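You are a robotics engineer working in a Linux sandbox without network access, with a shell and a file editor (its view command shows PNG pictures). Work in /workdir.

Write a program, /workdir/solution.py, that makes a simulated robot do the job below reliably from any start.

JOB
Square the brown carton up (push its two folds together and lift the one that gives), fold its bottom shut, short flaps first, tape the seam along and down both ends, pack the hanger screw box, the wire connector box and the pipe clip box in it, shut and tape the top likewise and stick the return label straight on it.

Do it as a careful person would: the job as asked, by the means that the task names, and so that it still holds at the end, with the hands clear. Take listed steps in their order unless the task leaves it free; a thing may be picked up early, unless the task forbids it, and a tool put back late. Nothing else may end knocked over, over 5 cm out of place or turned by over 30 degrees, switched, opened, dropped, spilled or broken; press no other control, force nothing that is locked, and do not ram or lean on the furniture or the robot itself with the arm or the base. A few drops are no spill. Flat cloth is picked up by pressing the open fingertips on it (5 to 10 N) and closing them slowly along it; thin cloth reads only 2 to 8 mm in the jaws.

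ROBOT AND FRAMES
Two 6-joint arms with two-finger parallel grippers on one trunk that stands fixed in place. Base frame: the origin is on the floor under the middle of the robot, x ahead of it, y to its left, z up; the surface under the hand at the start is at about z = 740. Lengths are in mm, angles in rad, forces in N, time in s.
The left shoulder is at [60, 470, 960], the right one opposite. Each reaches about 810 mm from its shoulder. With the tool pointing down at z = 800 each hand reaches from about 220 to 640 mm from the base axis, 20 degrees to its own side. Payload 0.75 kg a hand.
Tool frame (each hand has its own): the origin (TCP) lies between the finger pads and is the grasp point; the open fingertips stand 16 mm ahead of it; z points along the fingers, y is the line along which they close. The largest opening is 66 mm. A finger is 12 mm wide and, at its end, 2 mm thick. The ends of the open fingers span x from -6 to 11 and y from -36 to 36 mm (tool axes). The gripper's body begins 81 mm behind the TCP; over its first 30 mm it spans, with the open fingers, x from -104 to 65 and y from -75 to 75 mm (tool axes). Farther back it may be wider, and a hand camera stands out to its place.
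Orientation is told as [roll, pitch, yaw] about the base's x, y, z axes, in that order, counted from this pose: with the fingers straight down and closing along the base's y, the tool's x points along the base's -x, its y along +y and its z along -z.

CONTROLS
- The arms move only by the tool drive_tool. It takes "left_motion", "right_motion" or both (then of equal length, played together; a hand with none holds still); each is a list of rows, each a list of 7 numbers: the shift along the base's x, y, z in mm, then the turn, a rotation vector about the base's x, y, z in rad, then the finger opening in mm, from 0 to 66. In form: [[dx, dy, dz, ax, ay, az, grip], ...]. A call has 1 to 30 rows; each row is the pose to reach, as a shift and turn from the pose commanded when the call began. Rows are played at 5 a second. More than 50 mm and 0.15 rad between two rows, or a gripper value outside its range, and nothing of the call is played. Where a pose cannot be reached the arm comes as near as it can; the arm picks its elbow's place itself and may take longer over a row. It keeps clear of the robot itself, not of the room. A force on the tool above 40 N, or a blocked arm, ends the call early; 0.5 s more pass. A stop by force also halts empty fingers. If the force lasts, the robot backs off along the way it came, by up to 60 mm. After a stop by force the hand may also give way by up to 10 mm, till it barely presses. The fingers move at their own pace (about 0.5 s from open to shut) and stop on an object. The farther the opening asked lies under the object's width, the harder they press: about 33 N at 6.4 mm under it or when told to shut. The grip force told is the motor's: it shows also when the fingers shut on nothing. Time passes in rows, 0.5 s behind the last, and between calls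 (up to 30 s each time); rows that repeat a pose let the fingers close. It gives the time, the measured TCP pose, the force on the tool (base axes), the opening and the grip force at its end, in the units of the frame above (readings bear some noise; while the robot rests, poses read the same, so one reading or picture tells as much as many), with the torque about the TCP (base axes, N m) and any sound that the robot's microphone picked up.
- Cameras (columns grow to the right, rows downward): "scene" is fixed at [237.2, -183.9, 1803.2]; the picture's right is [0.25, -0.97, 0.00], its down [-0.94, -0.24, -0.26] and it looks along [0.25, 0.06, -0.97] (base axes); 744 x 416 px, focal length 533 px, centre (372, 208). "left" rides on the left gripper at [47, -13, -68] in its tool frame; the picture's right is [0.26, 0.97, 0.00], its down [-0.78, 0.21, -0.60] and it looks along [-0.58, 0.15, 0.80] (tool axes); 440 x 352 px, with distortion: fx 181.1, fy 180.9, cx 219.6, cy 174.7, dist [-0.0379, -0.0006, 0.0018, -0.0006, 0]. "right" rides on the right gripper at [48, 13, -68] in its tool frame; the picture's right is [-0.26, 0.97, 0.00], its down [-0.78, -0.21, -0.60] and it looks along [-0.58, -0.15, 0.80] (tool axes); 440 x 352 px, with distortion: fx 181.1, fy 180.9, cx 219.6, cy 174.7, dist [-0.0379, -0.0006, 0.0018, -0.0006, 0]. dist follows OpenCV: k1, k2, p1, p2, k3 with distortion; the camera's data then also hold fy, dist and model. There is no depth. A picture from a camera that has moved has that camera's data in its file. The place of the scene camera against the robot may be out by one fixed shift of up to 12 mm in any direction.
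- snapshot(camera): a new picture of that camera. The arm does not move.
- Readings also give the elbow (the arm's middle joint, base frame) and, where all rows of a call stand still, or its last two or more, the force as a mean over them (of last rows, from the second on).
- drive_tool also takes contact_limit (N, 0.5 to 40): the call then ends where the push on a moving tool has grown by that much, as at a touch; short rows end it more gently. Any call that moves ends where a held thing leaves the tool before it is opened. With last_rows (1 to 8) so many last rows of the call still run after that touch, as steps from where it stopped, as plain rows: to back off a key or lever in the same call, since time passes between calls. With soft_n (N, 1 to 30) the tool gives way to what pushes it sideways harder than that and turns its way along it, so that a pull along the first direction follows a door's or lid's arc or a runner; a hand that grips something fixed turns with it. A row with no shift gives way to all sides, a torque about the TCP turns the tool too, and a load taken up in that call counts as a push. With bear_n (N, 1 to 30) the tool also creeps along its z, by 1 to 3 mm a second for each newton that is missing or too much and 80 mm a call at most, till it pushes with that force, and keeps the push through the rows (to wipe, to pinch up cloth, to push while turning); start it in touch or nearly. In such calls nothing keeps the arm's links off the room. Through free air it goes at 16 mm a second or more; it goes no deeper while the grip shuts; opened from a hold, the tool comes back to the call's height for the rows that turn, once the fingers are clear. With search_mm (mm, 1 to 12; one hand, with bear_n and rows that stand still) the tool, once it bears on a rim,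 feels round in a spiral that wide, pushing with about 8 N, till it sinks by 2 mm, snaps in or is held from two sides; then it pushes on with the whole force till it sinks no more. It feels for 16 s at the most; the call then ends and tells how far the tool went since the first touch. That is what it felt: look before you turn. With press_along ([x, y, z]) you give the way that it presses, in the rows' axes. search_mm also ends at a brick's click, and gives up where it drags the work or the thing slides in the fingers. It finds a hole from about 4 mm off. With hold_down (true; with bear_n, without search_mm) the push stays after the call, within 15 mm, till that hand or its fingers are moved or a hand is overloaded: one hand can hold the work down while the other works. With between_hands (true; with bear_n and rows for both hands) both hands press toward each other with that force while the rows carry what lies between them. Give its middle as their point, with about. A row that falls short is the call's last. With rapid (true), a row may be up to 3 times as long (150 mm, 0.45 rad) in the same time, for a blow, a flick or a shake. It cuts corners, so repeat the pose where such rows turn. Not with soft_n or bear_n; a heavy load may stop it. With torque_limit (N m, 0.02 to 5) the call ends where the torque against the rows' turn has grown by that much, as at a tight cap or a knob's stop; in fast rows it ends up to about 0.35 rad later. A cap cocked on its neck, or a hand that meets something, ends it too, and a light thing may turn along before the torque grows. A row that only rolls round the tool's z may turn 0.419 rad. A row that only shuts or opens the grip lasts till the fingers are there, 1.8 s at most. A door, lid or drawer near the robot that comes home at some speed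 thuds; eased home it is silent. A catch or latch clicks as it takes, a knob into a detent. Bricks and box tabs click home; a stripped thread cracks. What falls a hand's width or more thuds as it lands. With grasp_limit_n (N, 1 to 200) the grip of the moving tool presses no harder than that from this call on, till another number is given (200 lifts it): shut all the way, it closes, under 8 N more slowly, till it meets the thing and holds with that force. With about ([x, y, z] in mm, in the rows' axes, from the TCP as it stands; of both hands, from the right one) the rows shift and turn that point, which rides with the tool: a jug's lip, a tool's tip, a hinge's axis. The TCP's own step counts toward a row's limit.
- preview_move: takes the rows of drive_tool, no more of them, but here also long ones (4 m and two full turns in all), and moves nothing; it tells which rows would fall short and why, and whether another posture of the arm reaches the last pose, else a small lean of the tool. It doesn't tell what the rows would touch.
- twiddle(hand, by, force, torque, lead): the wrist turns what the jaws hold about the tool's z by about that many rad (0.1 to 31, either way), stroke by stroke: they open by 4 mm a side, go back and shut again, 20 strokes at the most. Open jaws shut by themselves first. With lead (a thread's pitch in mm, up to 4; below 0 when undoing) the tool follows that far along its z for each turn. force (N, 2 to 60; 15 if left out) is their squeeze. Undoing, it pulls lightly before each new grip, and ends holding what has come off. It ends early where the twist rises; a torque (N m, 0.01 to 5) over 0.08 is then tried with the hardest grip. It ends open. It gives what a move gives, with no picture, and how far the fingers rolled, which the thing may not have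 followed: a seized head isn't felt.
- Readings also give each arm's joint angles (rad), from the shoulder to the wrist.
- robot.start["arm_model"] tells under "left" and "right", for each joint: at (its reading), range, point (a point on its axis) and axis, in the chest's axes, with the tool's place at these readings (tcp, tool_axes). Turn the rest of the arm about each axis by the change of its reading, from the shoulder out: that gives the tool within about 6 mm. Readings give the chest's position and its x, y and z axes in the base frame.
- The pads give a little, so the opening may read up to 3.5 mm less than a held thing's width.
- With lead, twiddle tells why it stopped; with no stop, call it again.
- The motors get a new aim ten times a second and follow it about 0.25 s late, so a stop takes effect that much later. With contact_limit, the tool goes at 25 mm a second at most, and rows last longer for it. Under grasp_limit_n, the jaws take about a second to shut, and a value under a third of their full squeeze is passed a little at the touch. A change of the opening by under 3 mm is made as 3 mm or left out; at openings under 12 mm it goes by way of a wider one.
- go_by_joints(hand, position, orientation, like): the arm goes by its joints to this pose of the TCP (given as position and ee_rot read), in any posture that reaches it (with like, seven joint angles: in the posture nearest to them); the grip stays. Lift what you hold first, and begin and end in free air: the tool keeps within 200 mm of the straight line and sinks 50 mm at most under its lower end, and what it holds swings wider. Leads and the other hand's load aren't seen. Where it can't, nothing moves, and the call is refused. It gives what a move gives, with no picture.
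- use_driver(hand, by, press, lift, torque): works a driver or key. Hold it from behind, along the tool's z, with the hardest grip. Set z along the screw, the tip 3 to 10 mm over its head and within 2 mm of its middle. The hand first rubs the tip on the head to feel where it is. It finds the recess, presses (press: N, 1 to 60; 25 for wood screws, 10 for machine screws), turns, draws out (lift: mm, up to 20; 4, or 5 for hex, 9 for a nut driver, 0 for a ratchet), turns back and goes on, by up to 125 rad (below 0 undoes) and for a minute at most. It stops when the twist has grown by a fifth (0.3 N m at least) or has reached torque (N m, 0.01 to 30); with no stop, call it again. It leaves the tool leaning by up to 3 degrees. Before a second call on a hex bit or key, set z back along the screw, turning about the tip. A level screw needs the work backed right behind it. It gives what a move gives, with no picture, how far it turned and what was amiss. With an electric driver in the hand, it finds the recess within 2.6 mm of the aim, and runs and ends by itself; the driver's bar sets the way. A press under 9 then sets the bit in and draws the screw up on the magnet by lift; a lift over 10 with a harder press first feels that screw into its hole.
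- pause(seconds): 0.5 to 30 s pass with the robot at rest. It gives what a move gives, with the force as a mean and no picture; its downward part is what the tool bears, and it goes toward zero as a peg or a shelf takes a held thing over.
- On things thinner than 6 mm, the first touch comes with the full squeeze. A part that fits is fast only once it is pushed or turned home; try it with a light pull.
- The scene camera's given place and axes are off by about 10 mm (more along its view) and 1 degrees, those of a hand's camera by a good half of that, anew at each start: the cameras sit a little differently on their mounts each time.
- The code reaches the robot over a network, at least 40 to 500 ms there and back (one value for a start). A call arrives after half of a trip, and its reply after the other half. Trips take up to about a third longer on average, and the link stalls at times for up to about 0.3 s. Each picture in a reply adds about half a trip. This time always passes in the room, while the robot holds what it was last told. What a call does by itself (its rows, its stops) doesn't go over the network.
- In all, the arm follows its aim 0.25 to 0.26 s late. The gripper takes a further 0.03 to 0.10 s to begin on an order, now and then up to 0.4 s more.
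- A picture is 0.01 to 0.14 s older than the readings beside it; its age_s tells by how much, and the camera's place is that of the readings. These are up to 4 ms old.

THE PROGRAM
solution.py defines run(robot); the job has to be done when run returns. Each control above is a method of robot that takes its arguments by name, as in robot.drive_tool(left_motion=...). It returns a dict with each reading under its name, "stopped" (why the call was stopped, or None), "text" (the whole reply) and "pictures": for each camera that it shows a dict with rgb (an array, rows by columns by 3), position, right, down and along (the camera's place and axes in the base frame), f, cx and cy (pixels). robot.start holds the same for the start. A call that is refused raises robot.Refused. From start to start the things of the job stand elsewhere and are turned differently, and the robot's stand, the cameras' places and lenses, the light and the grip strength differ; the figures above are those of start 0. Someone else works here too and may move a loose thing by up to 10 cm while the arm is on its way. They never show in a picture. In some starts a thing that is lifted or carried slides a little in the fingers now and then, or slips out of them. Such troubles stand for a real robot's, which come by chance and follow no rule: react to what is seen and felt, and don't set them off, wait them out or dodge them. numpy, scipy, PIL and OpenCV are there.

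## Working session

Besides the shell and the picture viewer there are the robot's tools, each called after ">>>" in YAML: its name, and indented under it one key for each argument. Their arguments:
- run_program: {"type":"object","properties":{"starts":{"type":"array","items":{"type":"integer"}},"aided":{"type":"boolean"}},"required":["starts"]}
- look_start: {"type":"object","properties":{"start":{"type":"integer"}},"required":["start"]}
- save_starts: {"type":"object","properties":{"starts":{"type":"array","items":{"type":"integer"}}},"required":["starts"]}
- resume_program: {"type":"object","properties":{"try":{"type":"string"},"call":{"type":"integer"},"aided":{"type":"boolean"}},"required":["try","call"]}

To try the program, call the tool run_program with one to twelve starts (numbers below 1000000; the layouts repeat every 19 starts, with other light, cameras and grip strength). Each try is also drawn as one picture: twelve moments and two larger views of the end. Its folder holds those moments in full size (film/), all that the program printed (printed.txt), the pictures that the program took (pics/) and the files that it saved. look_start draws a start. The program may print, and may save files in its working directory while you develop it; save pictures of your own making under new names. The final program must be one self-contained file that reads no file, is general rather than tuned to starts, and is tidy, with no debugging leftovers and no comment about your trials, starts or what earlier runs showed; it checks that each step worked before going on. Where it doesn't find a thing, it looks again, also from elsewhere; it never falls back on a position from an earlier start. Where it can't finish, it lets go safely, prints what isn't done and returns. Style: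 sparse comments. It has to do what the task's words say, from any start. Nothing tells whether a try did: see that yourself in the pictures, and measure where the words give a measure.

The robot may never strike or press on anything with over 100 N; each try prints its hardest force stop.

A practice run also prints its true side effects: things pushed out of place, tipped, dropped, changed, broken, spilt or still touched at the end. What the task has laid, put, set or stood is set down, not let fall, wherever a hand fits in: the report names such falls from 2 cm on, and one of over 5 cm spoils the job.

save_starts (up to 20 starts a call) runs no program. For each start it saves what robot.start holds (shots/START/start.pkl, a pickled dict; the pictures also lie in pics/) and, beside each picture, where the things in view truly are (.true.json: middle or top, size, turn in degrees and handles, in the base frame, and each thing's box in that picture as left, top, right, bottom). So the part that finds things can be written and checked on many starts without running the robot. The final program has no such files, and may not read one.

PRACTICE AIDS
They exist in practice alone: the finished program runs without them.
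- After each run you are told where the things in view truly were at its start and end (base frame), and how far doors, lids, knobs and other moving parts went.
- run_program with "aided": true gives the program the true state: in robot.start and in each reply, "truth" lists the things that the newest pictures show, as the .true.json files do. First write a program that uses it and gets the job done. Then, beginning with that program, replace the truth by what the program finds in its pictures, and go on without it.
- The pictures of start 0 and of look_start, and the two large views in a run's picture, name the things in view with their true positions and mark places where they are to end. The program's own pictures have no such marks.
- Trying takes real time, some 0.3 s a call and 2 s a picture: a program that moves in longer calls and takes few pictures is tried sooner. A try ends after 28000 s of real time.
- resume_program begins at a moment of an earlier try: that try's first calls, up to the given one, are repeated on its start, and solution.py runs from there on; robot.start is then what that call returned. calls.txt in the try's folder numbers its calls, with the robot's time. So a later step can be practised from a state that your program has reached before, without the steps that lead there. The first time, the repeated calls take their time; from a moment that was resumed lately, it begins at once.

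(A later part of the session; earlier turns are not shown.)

```bash
cd /workdir && cat src/b_world.py src/c_eyes.py dev.py aided.py cfg.py
```

```text
# ---------------------------------------------------------------- the things

LENGTH, WIDTH, WALL, FLAP, CARD = 240., 170., 94., 85., 4.
ON_FLAPS, ON_BOTTOM = TABLE + 135, TABLE + 53
BOXES = {'hanger screw box': (105, 55, 40), 'wire connector box': (85, 52, 40), 'pipe clip box': (80, 50, 36)}
FEEDER, LABEL, GUN = (120, 118, 75), (114, 76), (330, 125, 65)
FAR_LIMIT, ROBOT_FRONT = 690., 200.
LABEL_PLACE = -41.
# Balls (x, y, z, radius) that wrap the open hand, in its tool frame.
HAND_BALLS = np.array([(0, s * y, z, r) for s in (1, -1) for y, z, r in ((36, 12, 5), (42, -12, 12), (48, -50, 22), (55, -97, 22))]
                      + [(45, 0, -85, 22), (-80, 0, -102, 26), (0, 0, -140, 35), (0, 0, -200, 40)], float)


class Thing:
    """Something on the table: e points along it, f across it."""

    def __init__(self, c, az, size=None):
        self.c, self.az, self.size = vec(*c), az, size
        self.e, self.f = heading(az), heading(az - 90)

    def at(self, e=0., f=0., z=0.):
        return self.c + e * self.e + f * self.f + z * Z

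    def local(self, p):
        return (p - self.c) @ np.stack([self.e, self.f, Z], 1)

    def outline(self):
        return np.array([self.at(i * self.size[0] / 2, j * self.size[1] / 2) for i in np.linspace(-1, 1, 9)
                         for j in np.linspace(-1, 1, 5)])

    def distance(self, p):
        d = self.local(p)
        over = np.stack([abs(d[..., 0]) - self.size[0] / 2, abs(d[..., 1]) - self.size[1] / 2,
                         p[..., 2] - TABLE - self.size[2]], -1)
        return np.linalg.norm(np.maximum(over, 0), axis=-1)


TOP = Thing((0, 0, TABLE), 0, (4000, 4000, 0))


def hand_gap(p, R, things):
    balls = p + HAND_BALLS[:, :3] @ R.T
    return min([(t.distance(balls) - HAND_BALLS[:, 3]).min() for t in things], default=99)


def flap_point(k, flap, radius, angle, along=0., off=5.):
    """On the outer face of an upper flap of the standing carton; angle 90 is shut."""
    out, half, hinge, side = {'left': (k.e, LENGTH / 2 + 1, 47, k.f), 'right': (-k.e, LENGTH / 2 + 1, 47, k.f),
                              'front': (-k.f, WIDTH / 2 + 1, 51.5, k.e), 'back': (k.f, WIDTH / 2 + 1, 51.5, k.e)}[flap]
    return (k.c + half * out + hinge * Z + along * side + radius * (cos(angle) * Z - sin(angle) * out)
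            + off * (cos(angle) * out + sin(angle) * Z))


# What each stage needs round the carton: rectangles (e0, e1, f0, f1) that must be free above a height,
# places (e, f, z) that each wrist must reach, and the least distance of its middle from the table's edge.
FOOT = (-130, 130, -90, 90, 0)
STAGES = {
    'square': dict(free=[(-290, 160, -138, 138, 0), (0, 195, -138, 138, 50), (0, 235, -25, 25, 0),
                         (170, 260, -110, 110, 50), (-430, 0, -60, 60, 0)],
                   left=[(295, 0, 895), (370, 0, 830)], right=[(-70, 0, 1060), (-190, 0, 1110), (-450, 0, 900)],
                   margin=62, wish=None),
    'bottom': dict(free=[FOOT, (-290, 290, -30, 30, 45)],
                   left=[(218, 83, 1150), (221, -115, 1170), (150, 0, 1110)],
                   right=[(-91, -87, 1180), (-87, 46, 1150), (-497, -164, 930), (-340, 0, 875)],
                   margin=108, wish=(395, -60, 90)),
    'top': dict(free=[FOOT, (-400, 340, -45, 35, 45)],
                left=[(210, 100, 1040), (221, -115, 1090), (24, 0, 975), (0, -24, 1020), (90, 0, 1160)],
                right=[(-91, -87, 1100), (-87, 46, 1070), (-497, -164, 850), (-340, 0, 815)],
                margin=105, wish=(395, 0, 90)),
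}


def zone_gaps(centres, az, zones, points):
    """Least distance of points (x, y, top) from the zones, for each carton place."""
    d = points[None, :, :2] - centres[:, None, :2]
    e, f = d @ heading(az)[:2], d @ heading(az - 90)[:2]
    gaps = [np.where(points[:, 2] > TABLE + z, np.maximum(np.maximum(e0 - e, e - e1), np.maximum(f0 - f, f - f1)), 99).min(1)
            for e0, e1, f0, f1, z in zones]
    return np.min(gaps, 0)


def outlines(things):
    return np.array([level(p, TABLE + t.size[2]) for t in things for p in t.outline()])


def plan_place(need, things, edges, now, lane=None):
    """Cost and place of the carton for a stage; with a lane to keep free, it is slid there."""
    edge, left_edge = edges
    wish = need['wish'] or (*now.c[:2], 90)
    centres = np.array([(x, y, 0.) for x in np.arange(330, 560, 5) for y in np.arange(-380, 300 if lane else 120, 10)])
    points, best = outlines(things), None
    for az in range(70, 111, 10) if lane else range(80, 111, 5) if need['wish'] else range(75, 126, 5):
        cost = (.0005 if lane else .004) * np.sum((centres[:, :2] - wish[:2]) ** 2, 1) + (.05 if lane else .3) * (az - wish[2]) ** 2
        gap = zone_gaps(centres, az, need['free'], points)
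        if lane:
            gap = np.minimum(gap, zone_gaps(centres, az, [FOOT], outlines([lane])) + 15)
            for t in .3, .6:
                gap = np.minimum(gap, zone_gaps(now.c + t * (centres - now.c), now.az + t * (az - now.az), [FOOT], points) + 10)
        cost += .25 * np.maximum(0, 40 - gap) ** 2 + 12 * np.maximum(0, 15 - gap) ** 2
        for h in HANDS:
            for e, f, z in need[h]:
                wrist = centres + e * heading(az) + f * heading(az - 90) + z * Z
                cost += np.maximum(0, np.linalg.norm(wrist - SHOULDER[h], axis=1) - 565) ** 2
                cost += (z < 920) * np.maximum(0, ROBOT_FRONT + 100 + f / 2 - wrist[:, 0]) ** 2
        skew = 120 * abs(cos(az))
        cost += .6 * np.maximum(0, edge + need['margin'] + skew - centres[:, 0]) ** 2
        cost += np.maximum(0, ROBOT_FRONT + 150 + skew / 2 - centres[:, 0]) ** 2
        cost += np.maximum(0, centres[:, 0] + 150 + skew - FAR_LIMIT) ** 2
        cost += .5 * np.maximum(0, centres[:, 1] + (135 if lane else 265) - left_edge) ** 2
        i = cost.argmin()
        if best is None or cost[i] < best[0]:
            best = cost[i], Thing(centres[i], az)
    return best


def label_grip(label, skew, roll, back=0):
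    return tip_at(label.at(-40) - back * heading(label.az + skew), aim(label.az + skew, 72, roll))


def plan_label(label, things, edges, now):
    """Which hand takes the label, how, and where the carton must stand to let it."""
    plans = []
    for hand, skew, roll in itertools.product(HANDS, (0, 15, -15, 30, -30), (90, -90)):
        s, other = SIDE[hand], HANDS[hand == 'left']
        poses = [label_grip(label, skew, roll, back) for back in (0, 45)]
        if all(reaches(hand, *pose) for pose in poses):
            p, R = poses[1]
            lane = Thing(p - 105 * R[:, 2] - 20 * R[:, 0], label.az + skew, (200, 170, 100))
            need = {'free': [FOOT, (-330, 330, -45, 35, 45)], 'margin': 92, 'wish': (*now.c[:2], now.az),
                    hand: [(s * (39 + 205 * cos(skew)), LABEL_PLACE - s * 205 * sin(skew), 940), (s * 350, 0, 880)],
                    other: [(-s * 110, LABEL_PLACE, 1005), (-s * 350, 0, 880)]}
            cost, place = plan_place(need, things, edges, now, lane)
            plans.append((cost + .15 * skew ** 2 + max(0, stretch(hand, *poses[0]) - 565) ** 2, hand, skew, roll, place))
    if not plans:
        raise Failed('the label is out of reach')
    return min(plans, key=lambda plan: plan[0])
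class Eyes(Arms):
    pass
"""Harness: logging, truth, saving and resuming. Not part of the final program."""
import sys, os, glob, pickle, json, time, traceback, types
import numpy as np
np.set_printoptions(precision=1, suppress=True, linewidth=220)
def source(): return '\n\n'.join(open(f).read() for f in sorted(glob.glob('/workdir/src/[a-z]_*.py')))
def load():
    m=types.ModuleType('sol'); sys.modules['sol']=m
    for f in sorted(glob.glob('/workdir/src/[a-z]_*.py')): exec(compile(open(f).read(),f,'exec'),m.__dict__)
    return m
def key(r): return '%.1f_%.0f_%.0f'%(r['clock'],r['left_position'][0],r['right_position'][0])
def run(robot):
    S=load(); cfg={}
    exec(compile(open('/workdir/cfg.py').read(),'cfg','exec'),S.__dict__)
    logf=open('log.txt','a'); t0=time.time()
    def log(*a): print(*[np.round(x,1) if isinstance(x,(float,np.ndarray)) else x for x in a],file=logf,flush=True)
    S.log=log; S.print=log
    I=lambda v:'('+','.join('%.0f'%x for x in v)+')'
    S.I=I
    class Dev(S.Aided if hasattr(S,'Aided') else S.Job):
        n=0; npic=0; verbose=True
        def call(s,control,**a):
            before={h:s.pose(h) for h in S.HANDS}
            t1=time.time(); c1=s.read['clock']; r=super().call(control,**a); s.n+=1; print(control,len(a.get('left_motion',a.get('right_motion',[]))),'bear_n' in a,round(s.read['clock']-c1,2),round(time.time()-t1,2),file=open('times.txt','a'))
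            if 'truth' in r and control=='snapshot':
                s.seen=[t['name'].replace('brown carton ','') for t in r['truth']]
                s.truth={**s.truth,**dict(zip(s.seen,r['truth']))}
            if control=='snapshot':
                s.npic+=1; c=a['camera']; who=[f.name for f in traceback.extract_stack() if f.filename.startswith('/workdir/src') or f.filename=='cfg']
                pic={k:v for k,v in r['pictures'][c].items() if k!='rgb'}
                import cv2; os.makedirs('p',exist_ok=True); cv2.imwrite(f'p/{s.n:04d}_{c}.png',r['pictures'][c]['rgb'][...,::-1])
                pickle.dump(dict(pic=pic,truth=r.get('truth'),who=who,pose={h:s.pose(h) for h in S.HANDS},jaws=dict(s.jaws),step=s.stepname),open(f'p/{s.n:04d}_{c}.pkl','wb'))
            if control=='drive_tool':
                ex={k:v for k,v in r.items() if k not in ('clock','stopped','text','pictures','truth','chest position','chest axes') and not k.startswith(('left_','right_')) and 'joints allow' not in k and 'stop' not in k}
                txt=''
                for h in S.HANDS:
                    if h+'_motion' in a:
                        want=s.cmd[h][0]+np.array(a[h+'_motion'][-1][:3])
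                        txt+=f" {h[0].upper()}{I(s.pose(h)[0])} lag{I(want-s.pose(h)[0])} F{I(s.force(h))} g{s.opening(h):.0f}"
                opt=''.join(f' {k[:4]}{v}' for k,v in a.items() if k in('bear_n','contact_limit'))
                bad=(' !!'+r['stopped'][:70] if r['stopped'] else '')+(' '+str(ex)[:150] if ex else '')
                print(f'#{s.n}{txt}{opt}{bad}',file=logf,flush=True)
            return r
    if robot.start['clock']>0:
        want=[float(x) for x in key(robot.start).split('_')]
        fs=sorted([f for f in glob.glob('/workdir/runs/*/st_*.pkl') if np.allclose([float(x) for x in f[:-4].split('_')[-3:]],want,atol=np.array([1.5,12,12]))],key=os.path.getmtime)
        if not fs: raise SystemExit('no state '+key(robot.start))
        job=Dev.__new__(Dev); job.__dict__.update(pickle.load(open(fs[-1],'rb'))); job.robot=robot; job.read=robot.start; job.__dict__.setdefault('unsure',set(S.HANDS))
    else:
        job=Dev(robot); job.truth={t['name'].replace('brown carton ',''):t for t in robot.start.get('truth',[])}; job.seen=list(job.truth); job.stepname=''
    def mark(name):
        job.stepname=name
        pickle.dump({k:v for k,v in job.__dict__.items() if k not in('robot','mark')},open(f'st_{job.n}_{key(job.read)}.pkl','wb'))
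        log(f'== {name} @call {job.n} pics {job.npic} clock {job.read["clock"]:.0f} real {time.time()-t0:.0f}')
    job.mark=mark
    try: S.main(job)
    except Exception: log(traceback.format_exc()[-900:])
    mark('end')
EDGES={(630,-71):(298,336),(615,89):(280,438),(582,50):(234,452),(615,-61):(282,328),(587,-34):(270,242),(620,80):(300,464),(526,-130):(188,302),(558,-148):(220,248),(531,-9):(330,370),(559,75):(290,404),(576,27):(280,330),(652,81):(342,428),(570,-20):(294,340),(605,19):(302,388),(509,-2):(276,388),(641,-62):(274,338),(520,-20):(214,326)}
class Aided(Job):
    def tbox(s,n): t=s.truth[n]; return Thing(level(t['centre'],TABLE),t['yaw'],BOXES[n])
    def survey(s):
        s.home(); s.snap('scene'); s.snap('left')
        s.travel({'right':(vec(340,-640,1040),aim(0,12))}); s.snap('right'); s.jaws.update(left=0,right=0)
        for l,r in (((400,70,860),(400,-190,860)),((450,-40,900),(390,-330,820))):
            s.travel({'left':tip_at(vec(*l),aim(-90,65)),'right':tip_at(vec(*r),aim(90,65))}); s.wait(.5); s.snap('scene')
        s.snap('left'); s.snap('right'); s.jaws.update(left=66,right=66); s.home()
        T=s.truth
        l=T['return label']; a=l['yaw']+90
        s.label=Thing(l['centre'],a); s.feeder=Thing(level(l['centre'],TABLE)+14*heading(a),a,(145,118,75))
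        g=T['red tape gun']; s.gun=Thing(level(g['centre'],TABLE),g['yaw'],GUN)
        s.edges=EDGES[min(EDGES,key=lambda k:norm(vec(*k)-l['centre'][:2]))]
        s.boxes={n:s.tbox(n) for n in BOXES}; s.tlying()
    def see_gun(s): return s.gun
    def gst(s,tag,hand):
        if not getattr(s,'watch',1): return
        s.snap('scene'); k=s.carton; t=s.truth['red tape gun']; txt=''
        if 'red tape gun' in s.seen:
            c=vec(*t['centre']); h=vec(*t['handles'][0]); a=unit(c-h); p,R=s.pose(hand); w=unit(np.cross(a,-SIDE[hand]*R[:,1])); u=turn(w,-10.3)@a; v=np.cross(w,u)
            txt=f"true {I(k.local(h+230*u-31*v)*(SIDE[hand],1,1))} slope {np.degrees(np.arctan2(-u[2],-SIDE[hand]*u@k.e)):.0f} grasp {I(np.stack([u,v,w])@(p-h))}"
        kk=s.tstand(s.height)[0]
        log('  ',str(tag).replace('np.float64',''),'est',I(s.roller(hand)),txt,'g',s.opening(hand),'carton',I(k.local(kk.c)) if 'inside' in s.seen else '?',round(kk.az-k.az))
    def gpose(s,hand):
        if not getattr(s,'watch',1): return
        s.snap(hand); t=s.truth['red tape gun']; p,R=s.pose(hand); c=vec(*t['centre']); h=vec(*t['handles'][0])
        a=unit(c-h); w=unit(np.cross(a,-SIDE[hand]*R[:,1])); u=turn(w,-10.3)@a; v=np.cross(w,u)
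        log('   gun',hand,'red tape gun' in s.seen,'lean %.0f'%np.degrees(np.arctan2(u@R[:,0],u@R[:,2])),'tips in gun',I(np.stack([u,v,w])@(s.tip(hand)-h)),'u',np.round(u,2).tolist(),'g',s.opening(hand),'c',I(c),t['yaw'])
    def see_roller(s,guess):
        s.snap('scene'); t=s.truth['red tape gun']; hand=min(HANDS,key=lambda h:abs(s.opening(h)-22))
        c=vec(*t['centre']); h=vec(*t['handles'][0]); a=unit(c-h); p,R=s.pose(hand); w=unit(np.cross(a,-SIDE[hand]*R[:,1])); u=turn(w,-10.3)@a; v=np.cross(w,u)
        return h+230*u-31*v
    def see_label(s,h): s.snap(h); l=s.truth['return label']; s.label=Thing(l['centre'],l['yaw']+90); return s.label
    def lab(s,tag):
        s.snap('scene'); t=s.truth['return label']; k=s.carton
        log('  ',tag,'return label' in s.seen,I(k.local(vec(*t['centre']))),'yaw',round(wrap(t['yaw']+90-k.az,180)),{a:v for a,v in t.items() if a not in('box','name','centre','yaw','size')},[I(k.local(s.tip(h))) for h in HANDS],s.sounds); s.sounds.clear()
    def see_box(s,h,n): s.snap(h); return s.tbox(n)
    def tlying(s,near=True):
        T=s.truth; t=T['inside']; s.carton=Thing(level(t['top'],TABLE+4)+45*heading(t['yaw']+90),t['yaw']+180)
        w=[T[k]['now'] if k!='back wall' else 180-T[k]['now'] for k in ('left wall','right wall','back wall') if k in s.seen]
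        if not w and not near:
            s.snap('left'); s.snap('right'); w=[s.truth[k]['now'] if k!='back wall' else 180-s.truth[k]['now'] for k in ('left wall','right wall','back wall') if k in s.seen] or [80]
        log('  lying',I(s.carton.c),s.carton.az,w); return s.carton,(w or [0])[0]
    def see_lying(s,near=False): s.snap('scene'); return s.tlying(near)
    def tstand(s,height):
        T=s.truth; t=T['inside']; k=Thing(level(t['top'],height),wrap(t['yaw']-90,180)+90)
        if 'inside' not in s.seen:
            up='bottom' if height>850 else 'top'
            for n,d in (('front',87),('back',87)):
                m=f'{n} {up} flap'
                if m in s.seen and 'axis' in T[m]:
                    az=wrap(azimuth(T[m]['axis'])-90,180)+90; pv=vec(*T[m]['pivot']); f=heading(az-90); k=Thing(level(pv-np.sign((pv-k.c)@f)*d*f,height),az); break
        up='bottom' if height>850 else 'top'; ang={}
        for n in ('left','right','front','back'):
            m=f'{n} {up} flap'
            if m in s.seen:
                d=k.local(vec(*T[m]['pivot'])); ang[('left' if d[0]>0 else 'right') if n in('left','right') else ('back' if d[1]>0 else 'front')]=T[m]['now']
        return k,ang
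    def see_standing(s,height):
        s.snap('scene'); s.height=height; k,ang=s.tstand(height)
        for h in HANDS:
            if len(ang)<4 and s.pose(h)[0][2]<1075: s.snap(h); ang={**s.tstand(height)[1],**ang}
        log('  standing',I(k.c),k.az,ang,s.truth['inside']['top'][2],s.shear())
        s.carton=k; s.angs={**getattr(s,'angs',{}),height:{**dict.fromkeys(('left','right','front','back'),0),**getattr(s,'angs',{}).get(height,{}),**ang}}; return k,s.angs[height]
    def fold_short(s,a): super().fold_short(a); s.angs[s.height].update(left=96,right=96)
    def swing_flap(s,f,*a): super().swing_flap(f,*a); s.angs[s.height][f]=90
    def report(s,tag,cam='scene'):
        s.snap(cam); k,ang=s.tstand(s.height); log('  ',tag,I(k.c) if 'inside' in s.seen else '?',k.az,ang,s.truth['inside']['top'][2],s.shear()); return k
    def shear(s): T=s.truth; return [T[k]['now'] if k!='back wall' else 180-T[k]['now'] for k in ('left wall','right wall','back wall') if k in s.seen][:1]
def steps(job,*names):
    for n in names:
        n=n if isinstance(n,tuple) else (n,)
        job.mark(n[0]); getattr(job,n[0])(*n[1:])
CAMT={'left':(vec(47,-13,-68),np.array([[.26,.97,0],[-.78,.21,-.6],[-.58,.15,.8]]).T),'right':(vec(48,13,-68),np.array([[-.26,.97,0],[-.78,-.21,-.6],[-.58,-.15,.8]]).T)}
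def campose(h,eye,at,up=Z):
    o,C=CAMT[h]; u,_,vt=np.linalg.svd(C); C=u@vt
    z=unit(at-eye); y=unit(up-z*(up@z)); R=np.stack([np.cross(y,z),y,z],1)@C.T
    return eye-R@o,R
def job_ok(s): a=s.tstand(s.height)[1]; return max(a.get('front',90),a.get('back',0))>80

def whole(job,first=0):
    steps(job,*['survey','clear_table','square','stand_up',('shut',ON_FLAPS),'tape','turn_over','spread_flap','pack',('shut',ON_BOTTOM),'tape','stick_label'][first:])
exec(open('/workdir/aided.py').read())
def main(job):
    job.watch=0
    whole(job)
```

```bash
cd /workdir && sed -n 1,420p src/d_steps.py
```

```text
# ---------------------------------------------------------------- the job

class Job(Eyes):
    taped = 0

    def withdraw(self, **ways):
        """Take hands off the work and out of the picture."""
        self.sync(*ways)
        self.go({h: within_reach(h, self.cmd[h][0] + by, self.cmd[h][1]) for h, by in ways.items()}, step=25)
        self.home(*ways)

    @contextmanager
    def attempt(self):
        """If what is tried fails, the hands let go, so that it can be looked at and tried again."""
        try:
            yield
        except Failed as trouble:
            print('trying again:', trouble)
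            self.release()

    def release(self):
        self.sync(*HANDS)
        for h in HANDS:
            if self.jaws[h] + 1.5 < self.opening(h):
                self.grip(h, min(66, self.opening(h) + 25))
        self.withdraw(**{h: max(0, 1010 - self.tip(h)[2]) * Z - 25 * level(self.pose(h)[1][:, 2], 0) for h in HANDS})

    def obstacles(self, *but):
        return [self.feeder, self.gun] + [box for name, box in self.boxes.items() if name not in but]

    # ---- boxes

    def box_grasp(self, hand, name, packing=False, box=None):
        """The most upright reachable grasp across a box that keeps clear of the other things, or the one for packing."""
        box, others, best = box or self.boxes[name], self.obstacles(name), None
        tilts, leans, ahead = (0, 10, -10, 20, -20, 30, -30, 38, -38), (0, 6, -6, 12, -12), 0
        if packing:
            tilts, leans, ahead = [PACKING[name]['tilt']], [0], PACKING[name]['ahead']
            k = self.places['top']
            others.append(Thing(k.at(0, 15), k.az, (LENGTH + 8 + packing, WIDTH + 38 + packing, 190)))
        for half, tilt, lean in itertools.product((0, 180), tilts, leans):
            p = level(box.c + ahead * heading(box.az + half), TABLE + box.size[2] - GRIP_DEPTH)
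            R = aim(box.az + half, tilt) @ turn(X, lean)
            if reaches(hand, p, R) and reaches(hand, p + 70 * Z, R):
                gap = hand_gap(p, R, others)
                cost = abs(tilt) + 3 * abs(lean) + 4 * abs(joints(hand, p, R)[5]) + 8 * max(0, 4 - gap)
                if (best is None or cost < best[0]) and (gap > 0 or not packing):
                    best = cost, (p, R)

    def pick_box(self, hand, name, packing=False):
        """Lift a box; gives the height of the tool over its underside."""
        self.jaws[hand] = 66
        for _ in range(4):
            grasp = self.box_grasp(hand, name, packing)
            if grasp is None:
                return None
            p, R = grasp
            self.travel({hand: [within_reach(hand, p + 150 * Z, R), (p + 55 * Z, R)]})
            self.settle({hand: (p + 55 * Z, R)}, tries=1)
            box = self.boxes[name] = self.see_box(hand, name)
            grasp = self.box_grasp(hand, name, packing)
            if grasp is None or norm(grasp[0] - p) > 25 or norm(rotvec(grasp[1] @ R.T)) > .5:
                continue
            p, R = grasp
            self.go({hand: (p + 28 * Z + self.cmd[hand][0] - self.pose(hand)[0], R)}, step=20)
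            self.settle({hand: (p + 28 * Z, R)}, 1.5)
            if not self.shift(hand, -28 * Z, step=10, contact_limit=18):
                self.shift(hand, 40 * Z)
                continue
            self.settle({hand: (p, R)}, 4, 1)
            self.grip(hand, 0, 20, 5)
            height = self.pose(hand)[0][2] - TABLE
            self.shift(hand, 70 * Z, step=20)
            if self.opening(hand) > box.size[1] - 9:
                return height
            self.grip(hand, 66)
        raise Failed(f'the {name} could not be picked up')

    def put_box(self, hand, name, place):
        size = BOXES[name]
        R = self.cmd[hand][1]
        turns = [turn(Z, wrap(place.az - self.boxes[name].az + half)) @ R for half in (0, 180)]
        p = level(place.c, TABLE + size[2] - GRIP_DEPTH)
        R = min(turns, key=lambda R: 9 * (not reaches(hand, p + 70 * Z, R)) + abs(joints(hand, p, R)[5]))
        self.travel({hand: [within_reach(hand, level(self.cmd[hand][0], TABLE + 170), self.cmd[hand][1]), (p + 135 * Z, R)]})
        self.go({hand: (p + 20 * Z, R)}, step=25)
        self.settle({hand: (p + 14 * Z, R)}, 4, 1)
        self.shift(hand, (p[2] - 2 - self.pose(hand)[0][2]) * Z, step=7)
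        self.grip(hand, 66)
        self.shift(hand, 110 * Z)
        self.boxes[name] = Thing(level(place.c, TABLE), place.az, size)

    def free_spot(self, name, cost, fits=lambda box: True):
        """The cheapest place for a box with room for the fingers round it."""
        edge, left_edge = self.edges
        spots = [Thing((x, y, TABLE), az, BOXES[name]) for x in np.arange(max(edge, 230) + 40, 640, 15)
                 for y in np.arange(left_edge - 42, -150, -15) for az in (0, 90)]
        best = None
        for score, box in sorted(((cost(box), box) for box in spots), key=lambda pair: pair[0]):
            if best and score > best[0]:
                break
            rim = box.outline()
            if rim[:, 0].min() > edge + 12 and rim[:, 1].max() < left_edge - 12:
                fingers = np.array([box.at(e, f) for e in (-25, 25) for f in (-48, 48)])
                score += 4 * max(0, 20 - min(t.distance(np.r_[rim, fingers]).min() for t in self.obstacles(name))) ** 2
                if best is None or score < best[0]:
                    score += 600 * (not fits(box))
                if best is None or score < best[0]:
                    best = score, box
        return best[1]

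    def work_gap(self, box):
        points = outlines([box])
        return min(zone_gaps(k.c[None], k.az, STAGES[stage]['free'], points)[0] for stage, k in self.places.items())

    def clear_table(self):
        """Stand the boxes to the left of where the carton will be worked on."""
        self.places = {stage: plan_place(STAGES[stage], [self.feeder, self.gun], self.edges, self.carton)[1] for stage in STAGES}

        def parking(box):
            return max(0, 45 - self.work_gap(box)) ** 2 + .3 * norm(box.c[:2] - (470, 330)) + .2 * box.az

        def handover(box):
            return max(norm(box.c[:2] - SHOULDER[h][:2]) for h in HANDS) + .2 * (90 - box.az)

        for name in sorted(BOXES, key=lambda name: -self.boxes[name].c[1]):
            box = self.boxes[name]
            if self.work_gap(box) > 30 and self.box_grasp('left', name, 40):
                continue
            if not self.pick_box('left', name):
                self.home('left')
                if not self.pick_box('right', name):
                    raise Failed(f'the {name} is out of reach')
                self.put_box('right', name, self.free_spot(name, handover))
                self.home('right')
                if not self.pick_box('left', name):
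                    raise Failed(f'the {name} is out of reach')
            self.put_box('left', name, self.free_spot(name, parking, lambda box: self.box_grasp('left', name, 50, box)))
        self.home('left')

    # ---- squaring

    def drag_flat(self, k, goal):
        """Slide the flat carton to where both hands reach its folds."""
        self.jaws['right'] = 66
        spot, end = level(k.at(-85, -20), TABLE + 12), level(goal.at(-85, -20), TABLE + 12)
        way, swing = end - spot, goal.az - k.az
        R = aim(azimuth(spot + way / 2 - SHOULDER['right']) - swing / 2, 15)
        self.travel({'right': [tip_at(spot + 130 * Z, R), tip_at(spot + 15 * Z, R)]})
        self.expect_lying(k, 25)
        self.press('right', 5)
        tip = self.tip('right')
        bend = X * way[0] if way[0] < 0 else Y * way[1]
        self.go({'right': [tip_at(tip + bend, turn(Z, swing / 2) @ R), tip_at(tip + way, turn(Z, swing) @ R)]},
                step=20, swing=.06, bear_n=7, press_along=[0, 0, -1])
        self.shift('right', level(tip + way - self.tip('right'), 0), step=15, bear_n=5, press_along=[0, 0, -1])
        self.withdraw(right=120 * Z)

    def expect_lying(self, k, tolerance):
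        if norm(self.see_lying(near=True)[0].c - k.c) > tolerance:
            raise Failed('the carton was moved')

    def lift_fold(self, k, angle):
        """Push the folds together and lift the right one until the walls stand upright."""
        flat = angle < 15
        self.jaws.update(left=0, right=66)
        hinge = level(k.at(-LENGTH / 2 + 25 * (not flat)), TABLE + 4)
        goals = {'left': tip_at(level(k.at(LENGTH / 2 + 22), TABLE), aim(k.az + 180, 45, -90)),
                 'right': tip_at(level(k.at(-LENGTH / 2 - WIDTH - 22), TABLE), aim(k.az, 42)) if flat
                 else self.on_wall(hinge, angle, WIDTH + 8)}
        self.travel({h: [(p + 150 * Z, R), (p + 30 * Z, R)] for h, (p, R) in goals.items()})
        self.settle({h: (p + 15 * Z, R) for h, (p, R) in goals.items()}, 4)
        self.expect_lying(k, 12)
        self.press('left', 6)
        if flat:
            self.press('right', 3)
            self.shift('right', 60 * k.e + 5 * Z, step=6, bear_n=1, press_along=[0, 0, -1])
            self.press('right', 10, k.e, tries=7)
            for _ in range(3):
                self.shift('right', 20 * Z, step=10, bear_n=10, press_along=list(k.e))
            tip = self.tip('right')
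            angle = np.degrees(np.arcsin(np.clip((tip[2] - TABLE - 4) / (WIDTH + 6), 0, 1)))
            hinge = level(tip + (WIDTH + 6) * cos(angle) * k.e, TABLE + 4)
        else:
            self.press('right', 5, cos(angle) * k.e - sin(angle) * Z)
        for a in np.linspace(angle, 91, 6)[1:]:
            radius = norm(k.local(self.tip('right'))[::2] - k.local(hinge)[::2])
            if radius < 135:
                raise Failed('the fold did not rise')
            self.go({'right': self.on_wall(hinge, a, np.clip(radius, 155, 180))}, step=12, bear_n=7,
                    press_along=list(cos(a) * k.e - sin(a) * Z))
        self.press('right', 14, tries=2, hold_down=True)
        return hinge - 25 * (not flat) * k.e

    def on_wall(self, hinge, angle, radius):
        k = self.carton
        return tip_at(hinge + radius * (sin(angle) * Z - cos(angle) * k.e), aim(k.az, np.interp(angle, (20, 90), (42, 20))))

    def overbend(self, hinge):
        """Lean the walls past upright by their top, as the creases spring back."""
        k = self.carton

        def top(a):
            return tip_at(hinge + 125 * k.e + (WIDTH + 5) * (sin(a) * Z - cos(a) * k.e), aim(k.az + 180, 25))

        p, R = top(91)
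        self.sync('left')
        self.shift('left', 70 * k.e + 80 * Z)
        self.jaws['left'] = 66
        self.travel({'left': [(p + 190 * k.e + 30 * Z, R), (p + 45 * Z, R)]})
        self.land('left', p + 12 * Z, R)
        self.press('left', 14, hold_down=True)
        self.sync('right')
        self.shift('right', 60 * Z - 70 * k.e, step=20)
        self.sync('left')
        last = 91
        for a, force in (104, 18), (116, 14), (126, 10), (134, 9), (118, 3), (102, 1):
            self.shift('left', top(a)[0] - top(last)[0], step=10, bear_n=force, press_along=[0, 0, -1])
            if a == 134:
                self.press('left', 12, tries=2)
                self.wait(1)
            last = a
        self.withdraw(left=100 * Z - 25 * k.e, right=40 * Z)

    def square(self):
        for _ in range(8):
            k, angle = self.see_lying()
            if angle > 74:
                return
            goal = plan_place(STAGES['square'], self.obstacles(), self.edges, k)[1]
            with self.attempt():
                if angle < 15 and (norm(level(goal.c - k.c, 0)) > 22 or abs(goal.az - k.az) > 7):
                    self.drag_flat(k, goal)
                else:
                    self.overbend(self.lift_fold(k, angle))
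        raise Failed('the carton would not square up')

    # ---- carrying

    def carry(self, hold, goal, roll, place):
        """Take the carton between the fingertips at hold, roll it about its length and stand it at place."""
        top = max(hold.c[2], goal.c[2]) + 85
        middle = level((hold.c + goal.c) / 2 - 15 * X, top)
        over = [(level(hold.c, top), hold.az, 0)]
        over += [(middle, (hold.az + goal.az) / 2, t) for t in np.linspace(0, 1, 2 + int(roll // 45))]
        down = [(level(goal.c, top), goal.az, 1), (goal.c + 32 * Z, goal.az, 1), (goal.c + 18 * Z, goal.az, 1)]
        legs = (([(hold.c + 25 * Z, hold.az, 0)], 5), (over, 18), (down, 18)) if roll else (([(goal.c + 8 * Z, goal.az, 1)], 12),)

        def grasp(h, base, c, az, t, gap=0):
            R = aim(az + 90 + 90 * SIDE[h], np.interp(c[2], (815, 845), (72, 90)), base - SIDE[h] * roll * t)
            return tip_at(c + SIDE[h] * (LENGTH / 2 + CARD + gap) * heading(az), R)

        def strain(h, base):
            poses = [grasp(h, base, *s) for s in [(hold.c, hold.az, 0)] + over * (roll > 0) + [(goal.c, goal.az, 1)]]
            q = np.array([joints(h, *pose)[5] for pose in poses])
            gap = min(hand_gap(*pose, self.obstacles() + [TOP]) for pose in poses)
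            return abs(q).max() + abs(np.diff(q)).max() + .1 * max(0, 35 - gap)

        def span():
            return norm(self.tip('left') - self.tip('right'))

        def squeeze(ways, force=10, **options):
            self.go(ways, bear_n=force, between_hands=True, **options)
            if span() < LENGTH - 25:
                raise Failed('the carton slipped from the hands')

        # Until it is taped the carton shears between two points, so open fingers lie along its walls.
        loose = not self.taped
        bases = [b for b in range(0, 360, 15) if not loose or abs(sin(b - roll)) < .55]
        base = {h: min(bases, key=lambda b: strain(h, b)) for h in HANDS}
        log('base', base)
        self.jaws.update(left=60 * loose, right=60 * loose)
        first = {h: grasp(h, base[h], hold.c - 5 * Z * (not loose), hold.az, 0, 24 + 6 * loose) for h in HANDS}
        self.travel({h: [grasp(h, base[h], hold.c + 150 * Z, hold.az, 0, 60), grasp(h, base[h], hold.c + 30 * Z, hold.az, 0, 35)]
                     for h in HANDS})
        self.go(first, step=15)
        self.settle(first, 5)
        self.go({h: (self.cmd[h][0] - SIDE[h] * 20 * hold.e, self.cmd[h][1]) for h in HANDS}, step=6)
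        for _ in range(4):
            before = span()
            squeeze(dict(self.cmd), rest=7)
            if before - span() < 2:
                break
        log('span', span(), [hold.local(self.tip(h)) for h in HANDS])
        for h in HANDS:
            self.cmd[h] = grasp(h, base[h], hold.c, hold.az, 0)[0], self.cmd[h][1]
        for leg, step in legs:
            squeeze({h: [grasp(h, base[h], *s) for s in leg] for h in HANDS}, step=step)
        along = 8 - np.mean([goal.local(self.tip(h))[0] for h in HANDS])
        drop = np.mean([self.tip(h)[2] for h in HANDS]) - goal.c[2] + 6
        squeeze({h: [(self.cmd[h][0] + along * goal.e - t * drop * Z, self.cmd[h][1]) for t in (.3, 1)] for h in HANDS}, 8, step=6)
        self.carton = place
        for _ in range(2):
            k, _ = self.see_standing(place.c[2])
            if norm(k.c - place.c) < 10 and abs(k.az - place.az) < 4:
                break
            squeeze({h: (self.cmd[h][0] + place.at(SIDE[h] * LENGTH / 2) - k.at(SIDE[h] * LENGTH / 2), self.cmd[h][1])
                     for h in HANDS}, 8, step=5)
        squeeze(dict(self.cmd), 3, rest=3)
        for h in HANDS[::-1]:
            self.shift(h, SIDE[h] * 50 * goal.e, step=10)
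        self.withdraw(**{h: SIDE[h] * 20 * goal.e + 160 * Z for h in HANDS})

    def place_for(self, height):
        place = plan_place(STAGES['bottom' if height == ON_FLAPS else 'top'], self.obstacles(), self.edges, self.carton)[1]
        return Thing(level(place.c, height), place.az)

    def stand_up(self):
        k, angle = self.see_lying()
        place = self.place_for(ON_FLAPS)
        self.carry(Thing(k.at(-103 / np.tan(np.radians(angle)), 0, 103), k.az), Thing(place.at(0, 18), place.az), 90, place)

    def turn_over(self):
        k, _ = self.see_standing(ON_FLAPS)
        place = self.place_for(ON_BOTTOM)
        self.carry(Thing(k.at(z=-18), k.az), Thing(place.at(z=18), place.az), 180, place)

    def slide(self, place):
        k, up = self.carton, 18 * (self.carton.c[2] == ON_BOTTOM)
        place = Thing(level(place.c, k.c[2]), place.az)
        self.carry(Thing(k.at(z=up), k.az), Thing(place.at(z=up), place.az), 0, place)

    def line_up(self, height):
        """Look at the standing carton and slide it back if it has left its place."""
        k, angles = self.see_standing(height)
        place = self.place_for(height)
        if abs(k.c[0] - place.c[0]) > 18 or abs(k.c[1] - place.c[1]) > 28 or abs(k.az - place.az) > 9:
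            self.slide(place)
            k, angles = self.see_standing(height)
        return k, angles

    # ---- flaps

    def fold_short(self, angles):
        """Fold both short flaps far in, as they spring back; one that lands on the boxes stays under the right hand."""
        k = self.carton
        packed = k.c[2] == ON_BOTTOM
        self.jaws.update(left=56, right=26 if packed else 56)

        def at(h, a):
            a = max(a, angles[h] - 25)
            if packed and h == 'right':
                return tip_at(flap_point(k, h, 56, min(a, 96), 42, 4), aim(k.az, 48))
            R = aim(k.az + 90 + 90 * SIDE[h], np.interp(a, (85, 160), (27, -3)), 180)
            return tip_at(flap_point(k, h, np.interp(a, (60, 135), (62, 48)), a, 8 * packed, 4), R)

        first = {h: at(h, -90) for h in HANDS}
        self.travel({h: (level(p + SIDE[h] * 45 * k.e, k.c[2] + 165), R) for h, (p, R) in first.items()})
        self.go(first)
        self.settle(first, 3)
        stations = [a for a in (-8, 0, 8, 16, 26, 38, 52, 68, 84, 102, 120, 138, 155, 168) if a > min(angles[h] for h in HANDS) - 20]
        self.track({h: [at(h, a) for a in stations] for h in HANDS}, step=6)
        if packed:
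            self.sync('right')
            self.press('right', 18, hold_down=True)
        self.wait(1)
        done = HANDS[:1] if packed else HANDS
        self.go({h: [at(h, 130), at(h, 95), at(h, 70)] for h in done}, step=14)
        self.withdraw(**{h: 70 * Z + SIDE[h] * 50 * k.e for h in done})

    def pinch_flap(self, flap, angle):
        """Anchor the carton by a standing flap."""
        self.jaws['right'] = 66
        p, R = tip_at(flap_point(self.carton, flap, 62, angle, 10, 0), aim(self.carton.az, 28))
        self.travel({'right': (p + 70 * Z, R)})
        self.land('right', p, R)
        self.grip('right', 0)
        self.press('right', 8, tries=1, hold_down=True)

    def swing_flap(self, flap, start, along=68):
        """Push a long flap round its crease with the left fingertips and hold it down."""
        k = self.carton
        inward = k.f if flap == 'front' else -k.f
        R = aim(k.az + (180 if flap == 'front' else 192), 45)
        hinge = flap_point(k, flap, 0, 0, along, 0)

        def at(a):
            return hinge + np.interp(a, (10, 45, 90), (68, 61, 52)) * (sin(a) * inward + cos(a) * Z)

        self.jaws['left'] = 0
        p = tip_at(at(start - 25) if start > 0 else hinge + (FLAP * sin(start) - 29) * inward + 62 * cos(start) * Z, R)[0]
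        self.travel({'left': within_reach('left', level(p, hinge[2] + 135), R)})
        self.land('left', p, R)
        for a in [a for a in (-15, 0, 14, 28, 42, 56, 70) if a > start - 10]:
            lead = (self.cmd['left'][0] - self.pose('left')[0]) @ inward
            if lead > 48:
                raise Failed(f'the {flap} flap is stuck')
            slack = max(0, lead - np.interp(a, (42, 70), (45, 12)))
            self.shift('left', at(a) - self.tip('left') - slack * inward, step=6)
            log('    ', a, (self.tip('left') - hinge) @ np.stack([inward, Z], 1), lead)
        self.shift('left', at(86) + (68 - along) * k.e - self.tip('left'), step=8)
        self.press('left', 13, hold_down=True)
        if self.tip('left')[2] > hinge[2] + 22:
            raise Failed(f'the {flap} flap would not go down')

    def hold_flap(self, flap):
        """The stiffer right arm holds the carton by a folded long flap."""
        k = self.carton
        self.jaws['right'] = 36
        p, R = tip_at(k.at(8, 46 if flap == 'back' else -46, 56), aim(k.az, 26, 0 if flap == 'back' else 180))
        self.travel({'right': within_reach('right', p + (115 if flap == 'back' else 80) * Z, R)})
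        self.land('right', p + 12 * Z, R)
        self.press('right', 14, hold_down=True)

    def straddle(self, side):
        """Spread the left fingers over the seam, which frees the right hand."""
        k = self.carton
        self.sync('left')
        self.jaws['left'] = 66
        self.shift('left', level(k.at(68, 8 * side) - self.tip('left'), 14), step=15, rest=3)
        for _ in range(3):
            across = k.local(self.tip('left'))[1]
            if abs(across) > 5:
                self.shift('left', -across * k.f, step=10)
        self.press('left', 10, hold_down=True)
        self.withdraw(right=100 * Z - 60 * k.e)

    def shut(self, height):
        """Fold all flaps, the short ones first; the left hand ends across the seam."""
```

```bash
cd /workdir && sed -n 420,900p src/d_steps.py
```

```text
        """Fold all flaps, the short ones first; the left hand ends across the seam."""
        packed = height == ON_BOTTOM
        first, last = ('front', 'back') if packed else ('back', 'front')
        for _ in range(6):
            with self.attempt():
                k, angles = self.line_up(height)
                if angles[first] < 40:
                    if packed or min(angles[h] for h in HANDS) < 88:
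                        self.fold_short(angles)
                        self.mark('long')
                        k, angles = self.see_standing(height)
                    if min(angles[h] for h in HANDS) < 84:
                        raise Failed('a short flap stands up')
                    if not packed:
                        self.pinch_flap(last, angles[last])
                    self.swing_flap(first, angles[first], -15 if packed else 68)
                    self.sync('right')
                    self.grip('right', 26 if packed else 66)
                    self.shift('right', 65 * Z, step=20)
                    k, angles = self.see_standing(height)
                    if angles[first] < 75:
                        raise Failed(f'the {first} flap sprang back')
                    self.hold_flap(first)
                    self.sync('left')
                    self.shift('left', 130 * Z + 20 * k.e)
                else:
                    self.hold_flap(first)
                self.swing_flap(last, angles[last])
                if self.see_standing(height)[1][last] < 75:
                    raise Failed(f'the {last} flap sprang back')
                self.straddle(-1 if packed else 1)
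                if min(self.see_standing(height)[1].values()) > 80:
                    return
                raise Failed('a flap stands up')
        raise Failed('the flaps would not shut')

    # ---- packing

    def spread_flap(self):
        """Bend the far flap outward, so that it lets the hand in."""
        k, angles = self.line_up(ON_BOTTOM)
        self.jaws['left'] = 0
        self.pinch_flap('front', angles['front'])

        def at(a):
            return tip_at(flap_point(k, 'back', 54, a, 55, -5), aim(k.az + 180 + np.interp(a, (-60, 0), (22, 5)), 35))

        p, R = at(25)
        self.travel({'left': [(p + 80 * Z + 60 * k.e, R), (p + 60 * Z, R)]})
        self.land('left', p, R)
        self.track({'left': [at(a) for a in (5, -12, -28, -42, -52, -60)]}, step=7)
        self.wait(1)
        self.go({'left': [at(-35), (at(-35)[0] + 110 * Z + 60 * k.e, at(-35)[1])]}, step=20)
        self.sync('right')
        self.grip('right', 66)
        self.shift('right', 80 * Z, step=20)
        self.home()

    def pack_box(self, name):
        plan = PACKING[name]
        k, _ = self.see_standing(ON_BOTTOM)
        self.places['top'] = k
        height = self.pick_box('left', name, 10)
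        R = aim(k.az + 180, plan['tilt'])
        floor = TABLE + 2 * CARD + plan['on'] + height

        def at(e, f, z):
            return within_reach('left', level(k.at(e - plan['ahead'], f), z), R)

        e, top = plan['e'] + plan['slide'], ON_BOTTOM + 200
        self.travel({'left': [within_reach('left', level(self.cmd['left'][0], top + 30), self.cmd['left'][1]),
                              at(e / 2 + 110, 18, top + 30), at(e / 2, 18, top)]})
        stations = [(e / 2, 18, top - 100), (e / 2, 11, floor + 65), (e, 4, floor + 50), (e, 4, floor + 12)]
        for station in stations + [(plan['e'], 4, floor + 10)] * (plan['slide'] > 0):
            self.shift('left', at(*station)[0] - self.pose('left')[0], step=20)
            log('   at', k.local(self.pose('left')[0]), k.local(at(*station)[0]))
        self.shift('left', (floor - 3 - self.pose('left')[0][2]) * Z, step=7)
        self.snap('scene')
        self.grip('left', 66)
        self.go({'left': [at(e / 2, 10, floor + 75), at(e / 2, 18, top)]}, step=22)
        del self.boxes[name]
        self.home('left')

    def pack(self):
        for name in PACKING:
            self.mark(name)
            for _ in range(4):
                try:
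                    self.pack_box(name)
                    break
                except Failed:
                    self.grip('left', 66)
                    self.shift('left', 80 * Z)
                    self.home('left')

    # ---- taping

    def take_gun(self):
        """Lift the gun by its handle and let it swing down under the fingertips."""
        self.jaws['right'] = 56
        gun = self.see_gun()
        p, R = gun.at(-100, 17, 42), aim(gun.az, 0)
        self.travel({'right': (p + 110 * Z, R)})
        self.land('right', p, R)
        self.grip('right', 0)
        self.go({'right': [(p + a * gun.e + b * Z, R) for a, b in ((20, 100), (70, 200), (50, 320))]}, step=20)
        self.go({'right': (level(p + 30 * gun.e, TABLE + 360), aim(gun.az, LEAN['right'] + 3))})
        self.let_hang('right')

    def let_hang(self, hand):
        """Ease the grip so that the gun hangs plumb, which tells where its roller is."""
        self.grip(hand, 0, 10, 8)
        self.grip(hand, 0, 200, 5)
        down = unit(self.pose(hand)[1].T @ -Z * (1, 0, 1))
        self.nose = TIP * Z + LEVER[hand] * down + 31 * SIDE[hand] * Y

    def gun_pose(self, hand, place, slope):
        """Tool pose for a place (along, across, up) of the roller; along and the handle point to the hand's side."""
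        k = self.carton
        lean = np.degrees(np.arctan2(self.nose[0], self.nose[2] - TIP))
        if hand == 'left' and slope > 25:
            lean = min(lean, 18)
        R = turn(k.f, SIDE[hand] * (slope - 90)) @ aim(k.az - 90, lean)
        return within_reach(hand, k.at(SIDE[hand] * place[0], *place[1:]) - R @ self.nose, R)

    def roller(self, hand):
        p, R = self.pose(hand)
        return self.carton.local(p + R @ self.nose) * (SIDE[hand], 1, 1)

    def lay_strip(self, hand):
        """From the middle of the seam to the hand's own end and down that wall."""
        off = np.zeros(3)

        def roll(*stations, step=8):
            self.sounds.clear()
            self.go({hand: [self.gun_pose(hand, off + (along, 0, up), slope) for along, up, slope in stations]}, step=step)
            self.gst((stations[-1], self.sounds), hand)
            return 'rip' in ' '.join(self.sounds)

        def hover(along, up, slope):
            for _ in range(3):
                p, R = self.pose(hand)
                self.nose += R.T @ level(self.see_roller(p + R @ self.nose) - p - R @ self.nose, 0) * (1, 0, 1)
                miss = (along, 0, up) - self.roller(hand)
                if abs(miss[1]) < 5 and norm(miss) < 10:
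                    break
                off[:] = (self.carton.local(self.cmd[hand][0] + self.cmd[hand][1] @ self.nose) * (SIDE[hand], 1, 1)
                          - self.roller(hand))
                roll((along, up, slope), step=14)
            log('off', off, self.nose)

        roll((120, 160, 45), (-12, 150, 18), step=28)
        hover(-12, 100, 18)
        for up in range(60, 15, -10):
            if roll((-12, up, 18)):
                break
        up -= 12
        for along, slope in (-12, 18), (50, 18), (112, 14):
            roll((along, up, slope), step=10)
            off[1] -= .5 * self.roller(hand)[1]
        roll((152, up, 9), step=5)
        for along in 135, 126, 117:
            roll((along, up, 8))
            off[1] -= .7 * self.roller(hand)[1]
        roll((114, up - 30, 8), step=5)
        roll((108, up - 20, 30), (96, up, 60), step=14)
        roll((190, 70, 65), (245, 140, 70), step=20)

    def pass_gun(self, giver, taker):
        """Hand the hanging gun over above the carton."""
        tips = {h: vec(270, -110, self.carton.c[2] + 105 + LEVER[h]) for h in HANDS}
        R = {'left': aim(-90, 80), 'right': aim(90, LEAN['right'] + 3)}
        back = R[taker][:, 2] * -1
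        self.jaws[taker] = 66
        self.travel({giver: tip_at(tips[giver] + 30 * Z, R[giver]),
                     taker: tip_at(tips[taker] + 60 * back + SIDE[taker] * 130 * Y, R[taker])})
        self.settle({giver: tip_at(tips[giver], R[giver])}, 5)
        self.let_hang(giver)
        goal = self.tip(giver) + tips[taker] - tips[giver] - SIDE[taker] * (12 if taker == 'left' else 6) * Y
        self.shift(taker, goal + 50 * back - self.tip(taker), step=20)
        self.settle({taker: tip_at(goal + 45 * back, R[taker])}, 2.5)
        self.snap(taker)
        self.shift(taker, goal - self.tip(taker), step=10)
        self.settle({taker: tip_at(goal, R[taker])}, 3)
        self.grip(taker, 0)
        self.gpose(taker)
        self.grip(giver, 66)
        self.shift(giver, -50 * R[giver][:, 2] + SIDE[giver] * 90 * Y, step=20)
        self.gpose(taker)

    def hold_carton(self, hand):
        k = self.carton
        self.jaws[hand] = 66
        p, R = tip_at(k.at(SIDE[hand] * 85, 0, 56), aim(k.az + 90 + 90 * SIDE[hand], 45))
        self.travel({hand: (p + 80 * Z + SIDE[hand] * 30 * k.e, R)})
        self.land(hand, p + 14 * Z, R)
        self.press(hand, 12, hold_down=True)

    def let_go(self, hand):
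        self.sync(hand)
        self.shift(hand, 90 * Z + SIDE[hand] * 90 * self.carton.e)

    def put_gun_back(self):
        """Set the gun's head down and lower its handle toward the robot."""
        gun = self.gun
        head, radius = gun.at(-100, 17, 29) + 245 * gun.e, 245
        self.let_hang('right')

        def at(slope, lean):
            return within_reach('right', *tip_at(head + radius * (sin(slope) * Z - cos(slope) * gun.e), aim(gun.az, lean)))

        p, R = at(66, 55)
        self.travel({'right': [(level(p, self.cmd['right'][0][2]), aim(gun.az, 28)), (p + 90 * Z, R)]})
        self.gpose('right')
        self.go({'right': (p + 15 * Z, R)}, step=10)
        self.gpose('right')
        self.grip('right', 0, 15, 4)
        self.go({'right': [at(52, 35), at(38, 15), at(24, 0), at(10, 0)]}, step=14)
        self.gpose('right')
        self.shift('right', at(0, 0)[0] - 3 * Z - self.pose('right')[0], step=6)
        self.gpose('right')
        self.grip('right', 56)
        self.shift('right', 120 * Z)
        self.gpose('right')

    def tape(self):
        self.take_gun()
        self.gpose('right')
        self.see_standing(self.carton.c[2])
        self.go({'right': self.gun_pose('right', (330, 0, 60), 75)})
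        self.mark('strip1')
        self.lay_strip('right')
        self.mark('pass1')
        self.tape2()

    def tape2(self):
        self.let_go('left')
        self.pass_gun('right', 'left')
        self.travel({'left': tip_at(vec(320, 220, self.carton.c[2] + 105 + LEVER['left']), aim(0, LEAN['left']))})
        self.let_hang('left')
        self.gpose('left')
        self.mark('strip2')
        self.tape3()

    def tape3(self):
        self.see_standing(self.carton.c[2])
        self.hold_carton('right')
        self.lay_strip('left')
        self.mark('pass2')
        self.tape4()

    def tape4(self):
        self.let_go('right')
        self.pass_gun('left', 'right')
        self.home('left')
        self.mark('back')
        self.put_gun_back()
        self.home('right')
        self.taped += 1

    # ---- the label

    def take_label(self, hand, skew, roll):
        self.jaws[hand] = 30
        p, R = label_grip(self.label, skew, roll, 40)
        self.travel({hand: [(p + 140 * Z, R), (p + 12 * Z, R)]})
        self.settle({hand: (p, R)}, 2, 3)
        label = self.see_label(hand)
        p, R = label_grip(label, skew, roll)
        self.shift(hand, p - self.pose(hand)[0], step=8)
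        self.settle({hand: (p, R)}, 2.5, 1)
        self.grip(hand, 0)
        p, R = self.cmd[hand]
        self.go({hand: [(p - 30 * label.e + 20 * Z, R), (p - 40 * label.e + 125 * Z, R)]}, step=12)
        return turn(Z, -label.az) @ R

    def lay_label(self, hand, grasp):
        k, s, other = self.carton, SIDE[hand], HANDS[hand == 'left']
        R = turn(Z, k.az + 90 + 90 * s) @ grasp

        def tips(e, up):
            return tip_at(k.at(s * e, LABEL_PLACE, 53 + up), R)

        self.travel({hand: tips(25, 100)})
        self.settle({hand: tips(25, 75)}, 2.5)
        self.lab('hover')
        for e, up in (26, 45), (34, 25), (40, 10):
            self.shift(hand, tips(e, up)[0] - self.pose(hand)[0], step=8)
            self.lab(up)
        self.jaws[other] = 40
        p, Q = tip_at(k.at(-s * 5, LABEL_PLACE, 54), aim(k.az + 90 - 90 * s, 35))
        self.travel({other: (p + 90 * Z - s * 40 * k.e, Q)})
        self.land(other, p + 14 * Z, Q)
        self.press(other, 8, hold_down=True)
        self.lab('pressed')
        self.grip(hand, 14)
        self.lab('opened')
        self.shift(hand, -45 * R[:, 2], step=6)
        self.lab('drawn')
        self.shift(hand, 100 * Z + s * 50 * k.e)
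        self.home(hand)
        self.lab('away')
        self.sync(other)
        for e in 54, -54:
            self.shift(other, level(k.at(s * e, LABEL_PLACE) - self.tip(other), 0), step=8, bear_n=6, press_along=[0, 0, -1])
            self.lab('wiped')
        self.shift(other, 100 * Z)
        self.sync(other)
        self.home(other)
        self.lab('end')

    def stick_label(self):
        k, _ = self.see_standing(ON_BOTTOM)
        _, hand, skew, roll, place = plan_label(self.label, self.obstacles(), self.edges, k)
        log(hand, skew, roll, place.c, place.az)
        if norm(level(place.c - k.c, 0)) > 15:
            self.slide(place)
            self.see_standing(ON_BOTTOM)
        self.mark('take')
        self.grasp = hand, self.take_label(hand, skew, roll)
        self.mark('lay')
        self.lay_label(*self.grasp)


LEAN, LEVER = {'left': 11, 'right': 25}, {'left': 199, 'right': 241}
GRIP_DEPTH = 6
PACKING = {'wire connector box': dict(e=-55, slide=0, on=0, tilt=13, ahead=-22),
           'pipe clip box': dict(e=8, slide=34, on=0, tilt=8, ahead=0),
           'hanger screw box': dict(e=-45, slide=0, on=40, tilt=13, ahead=-13)}
```

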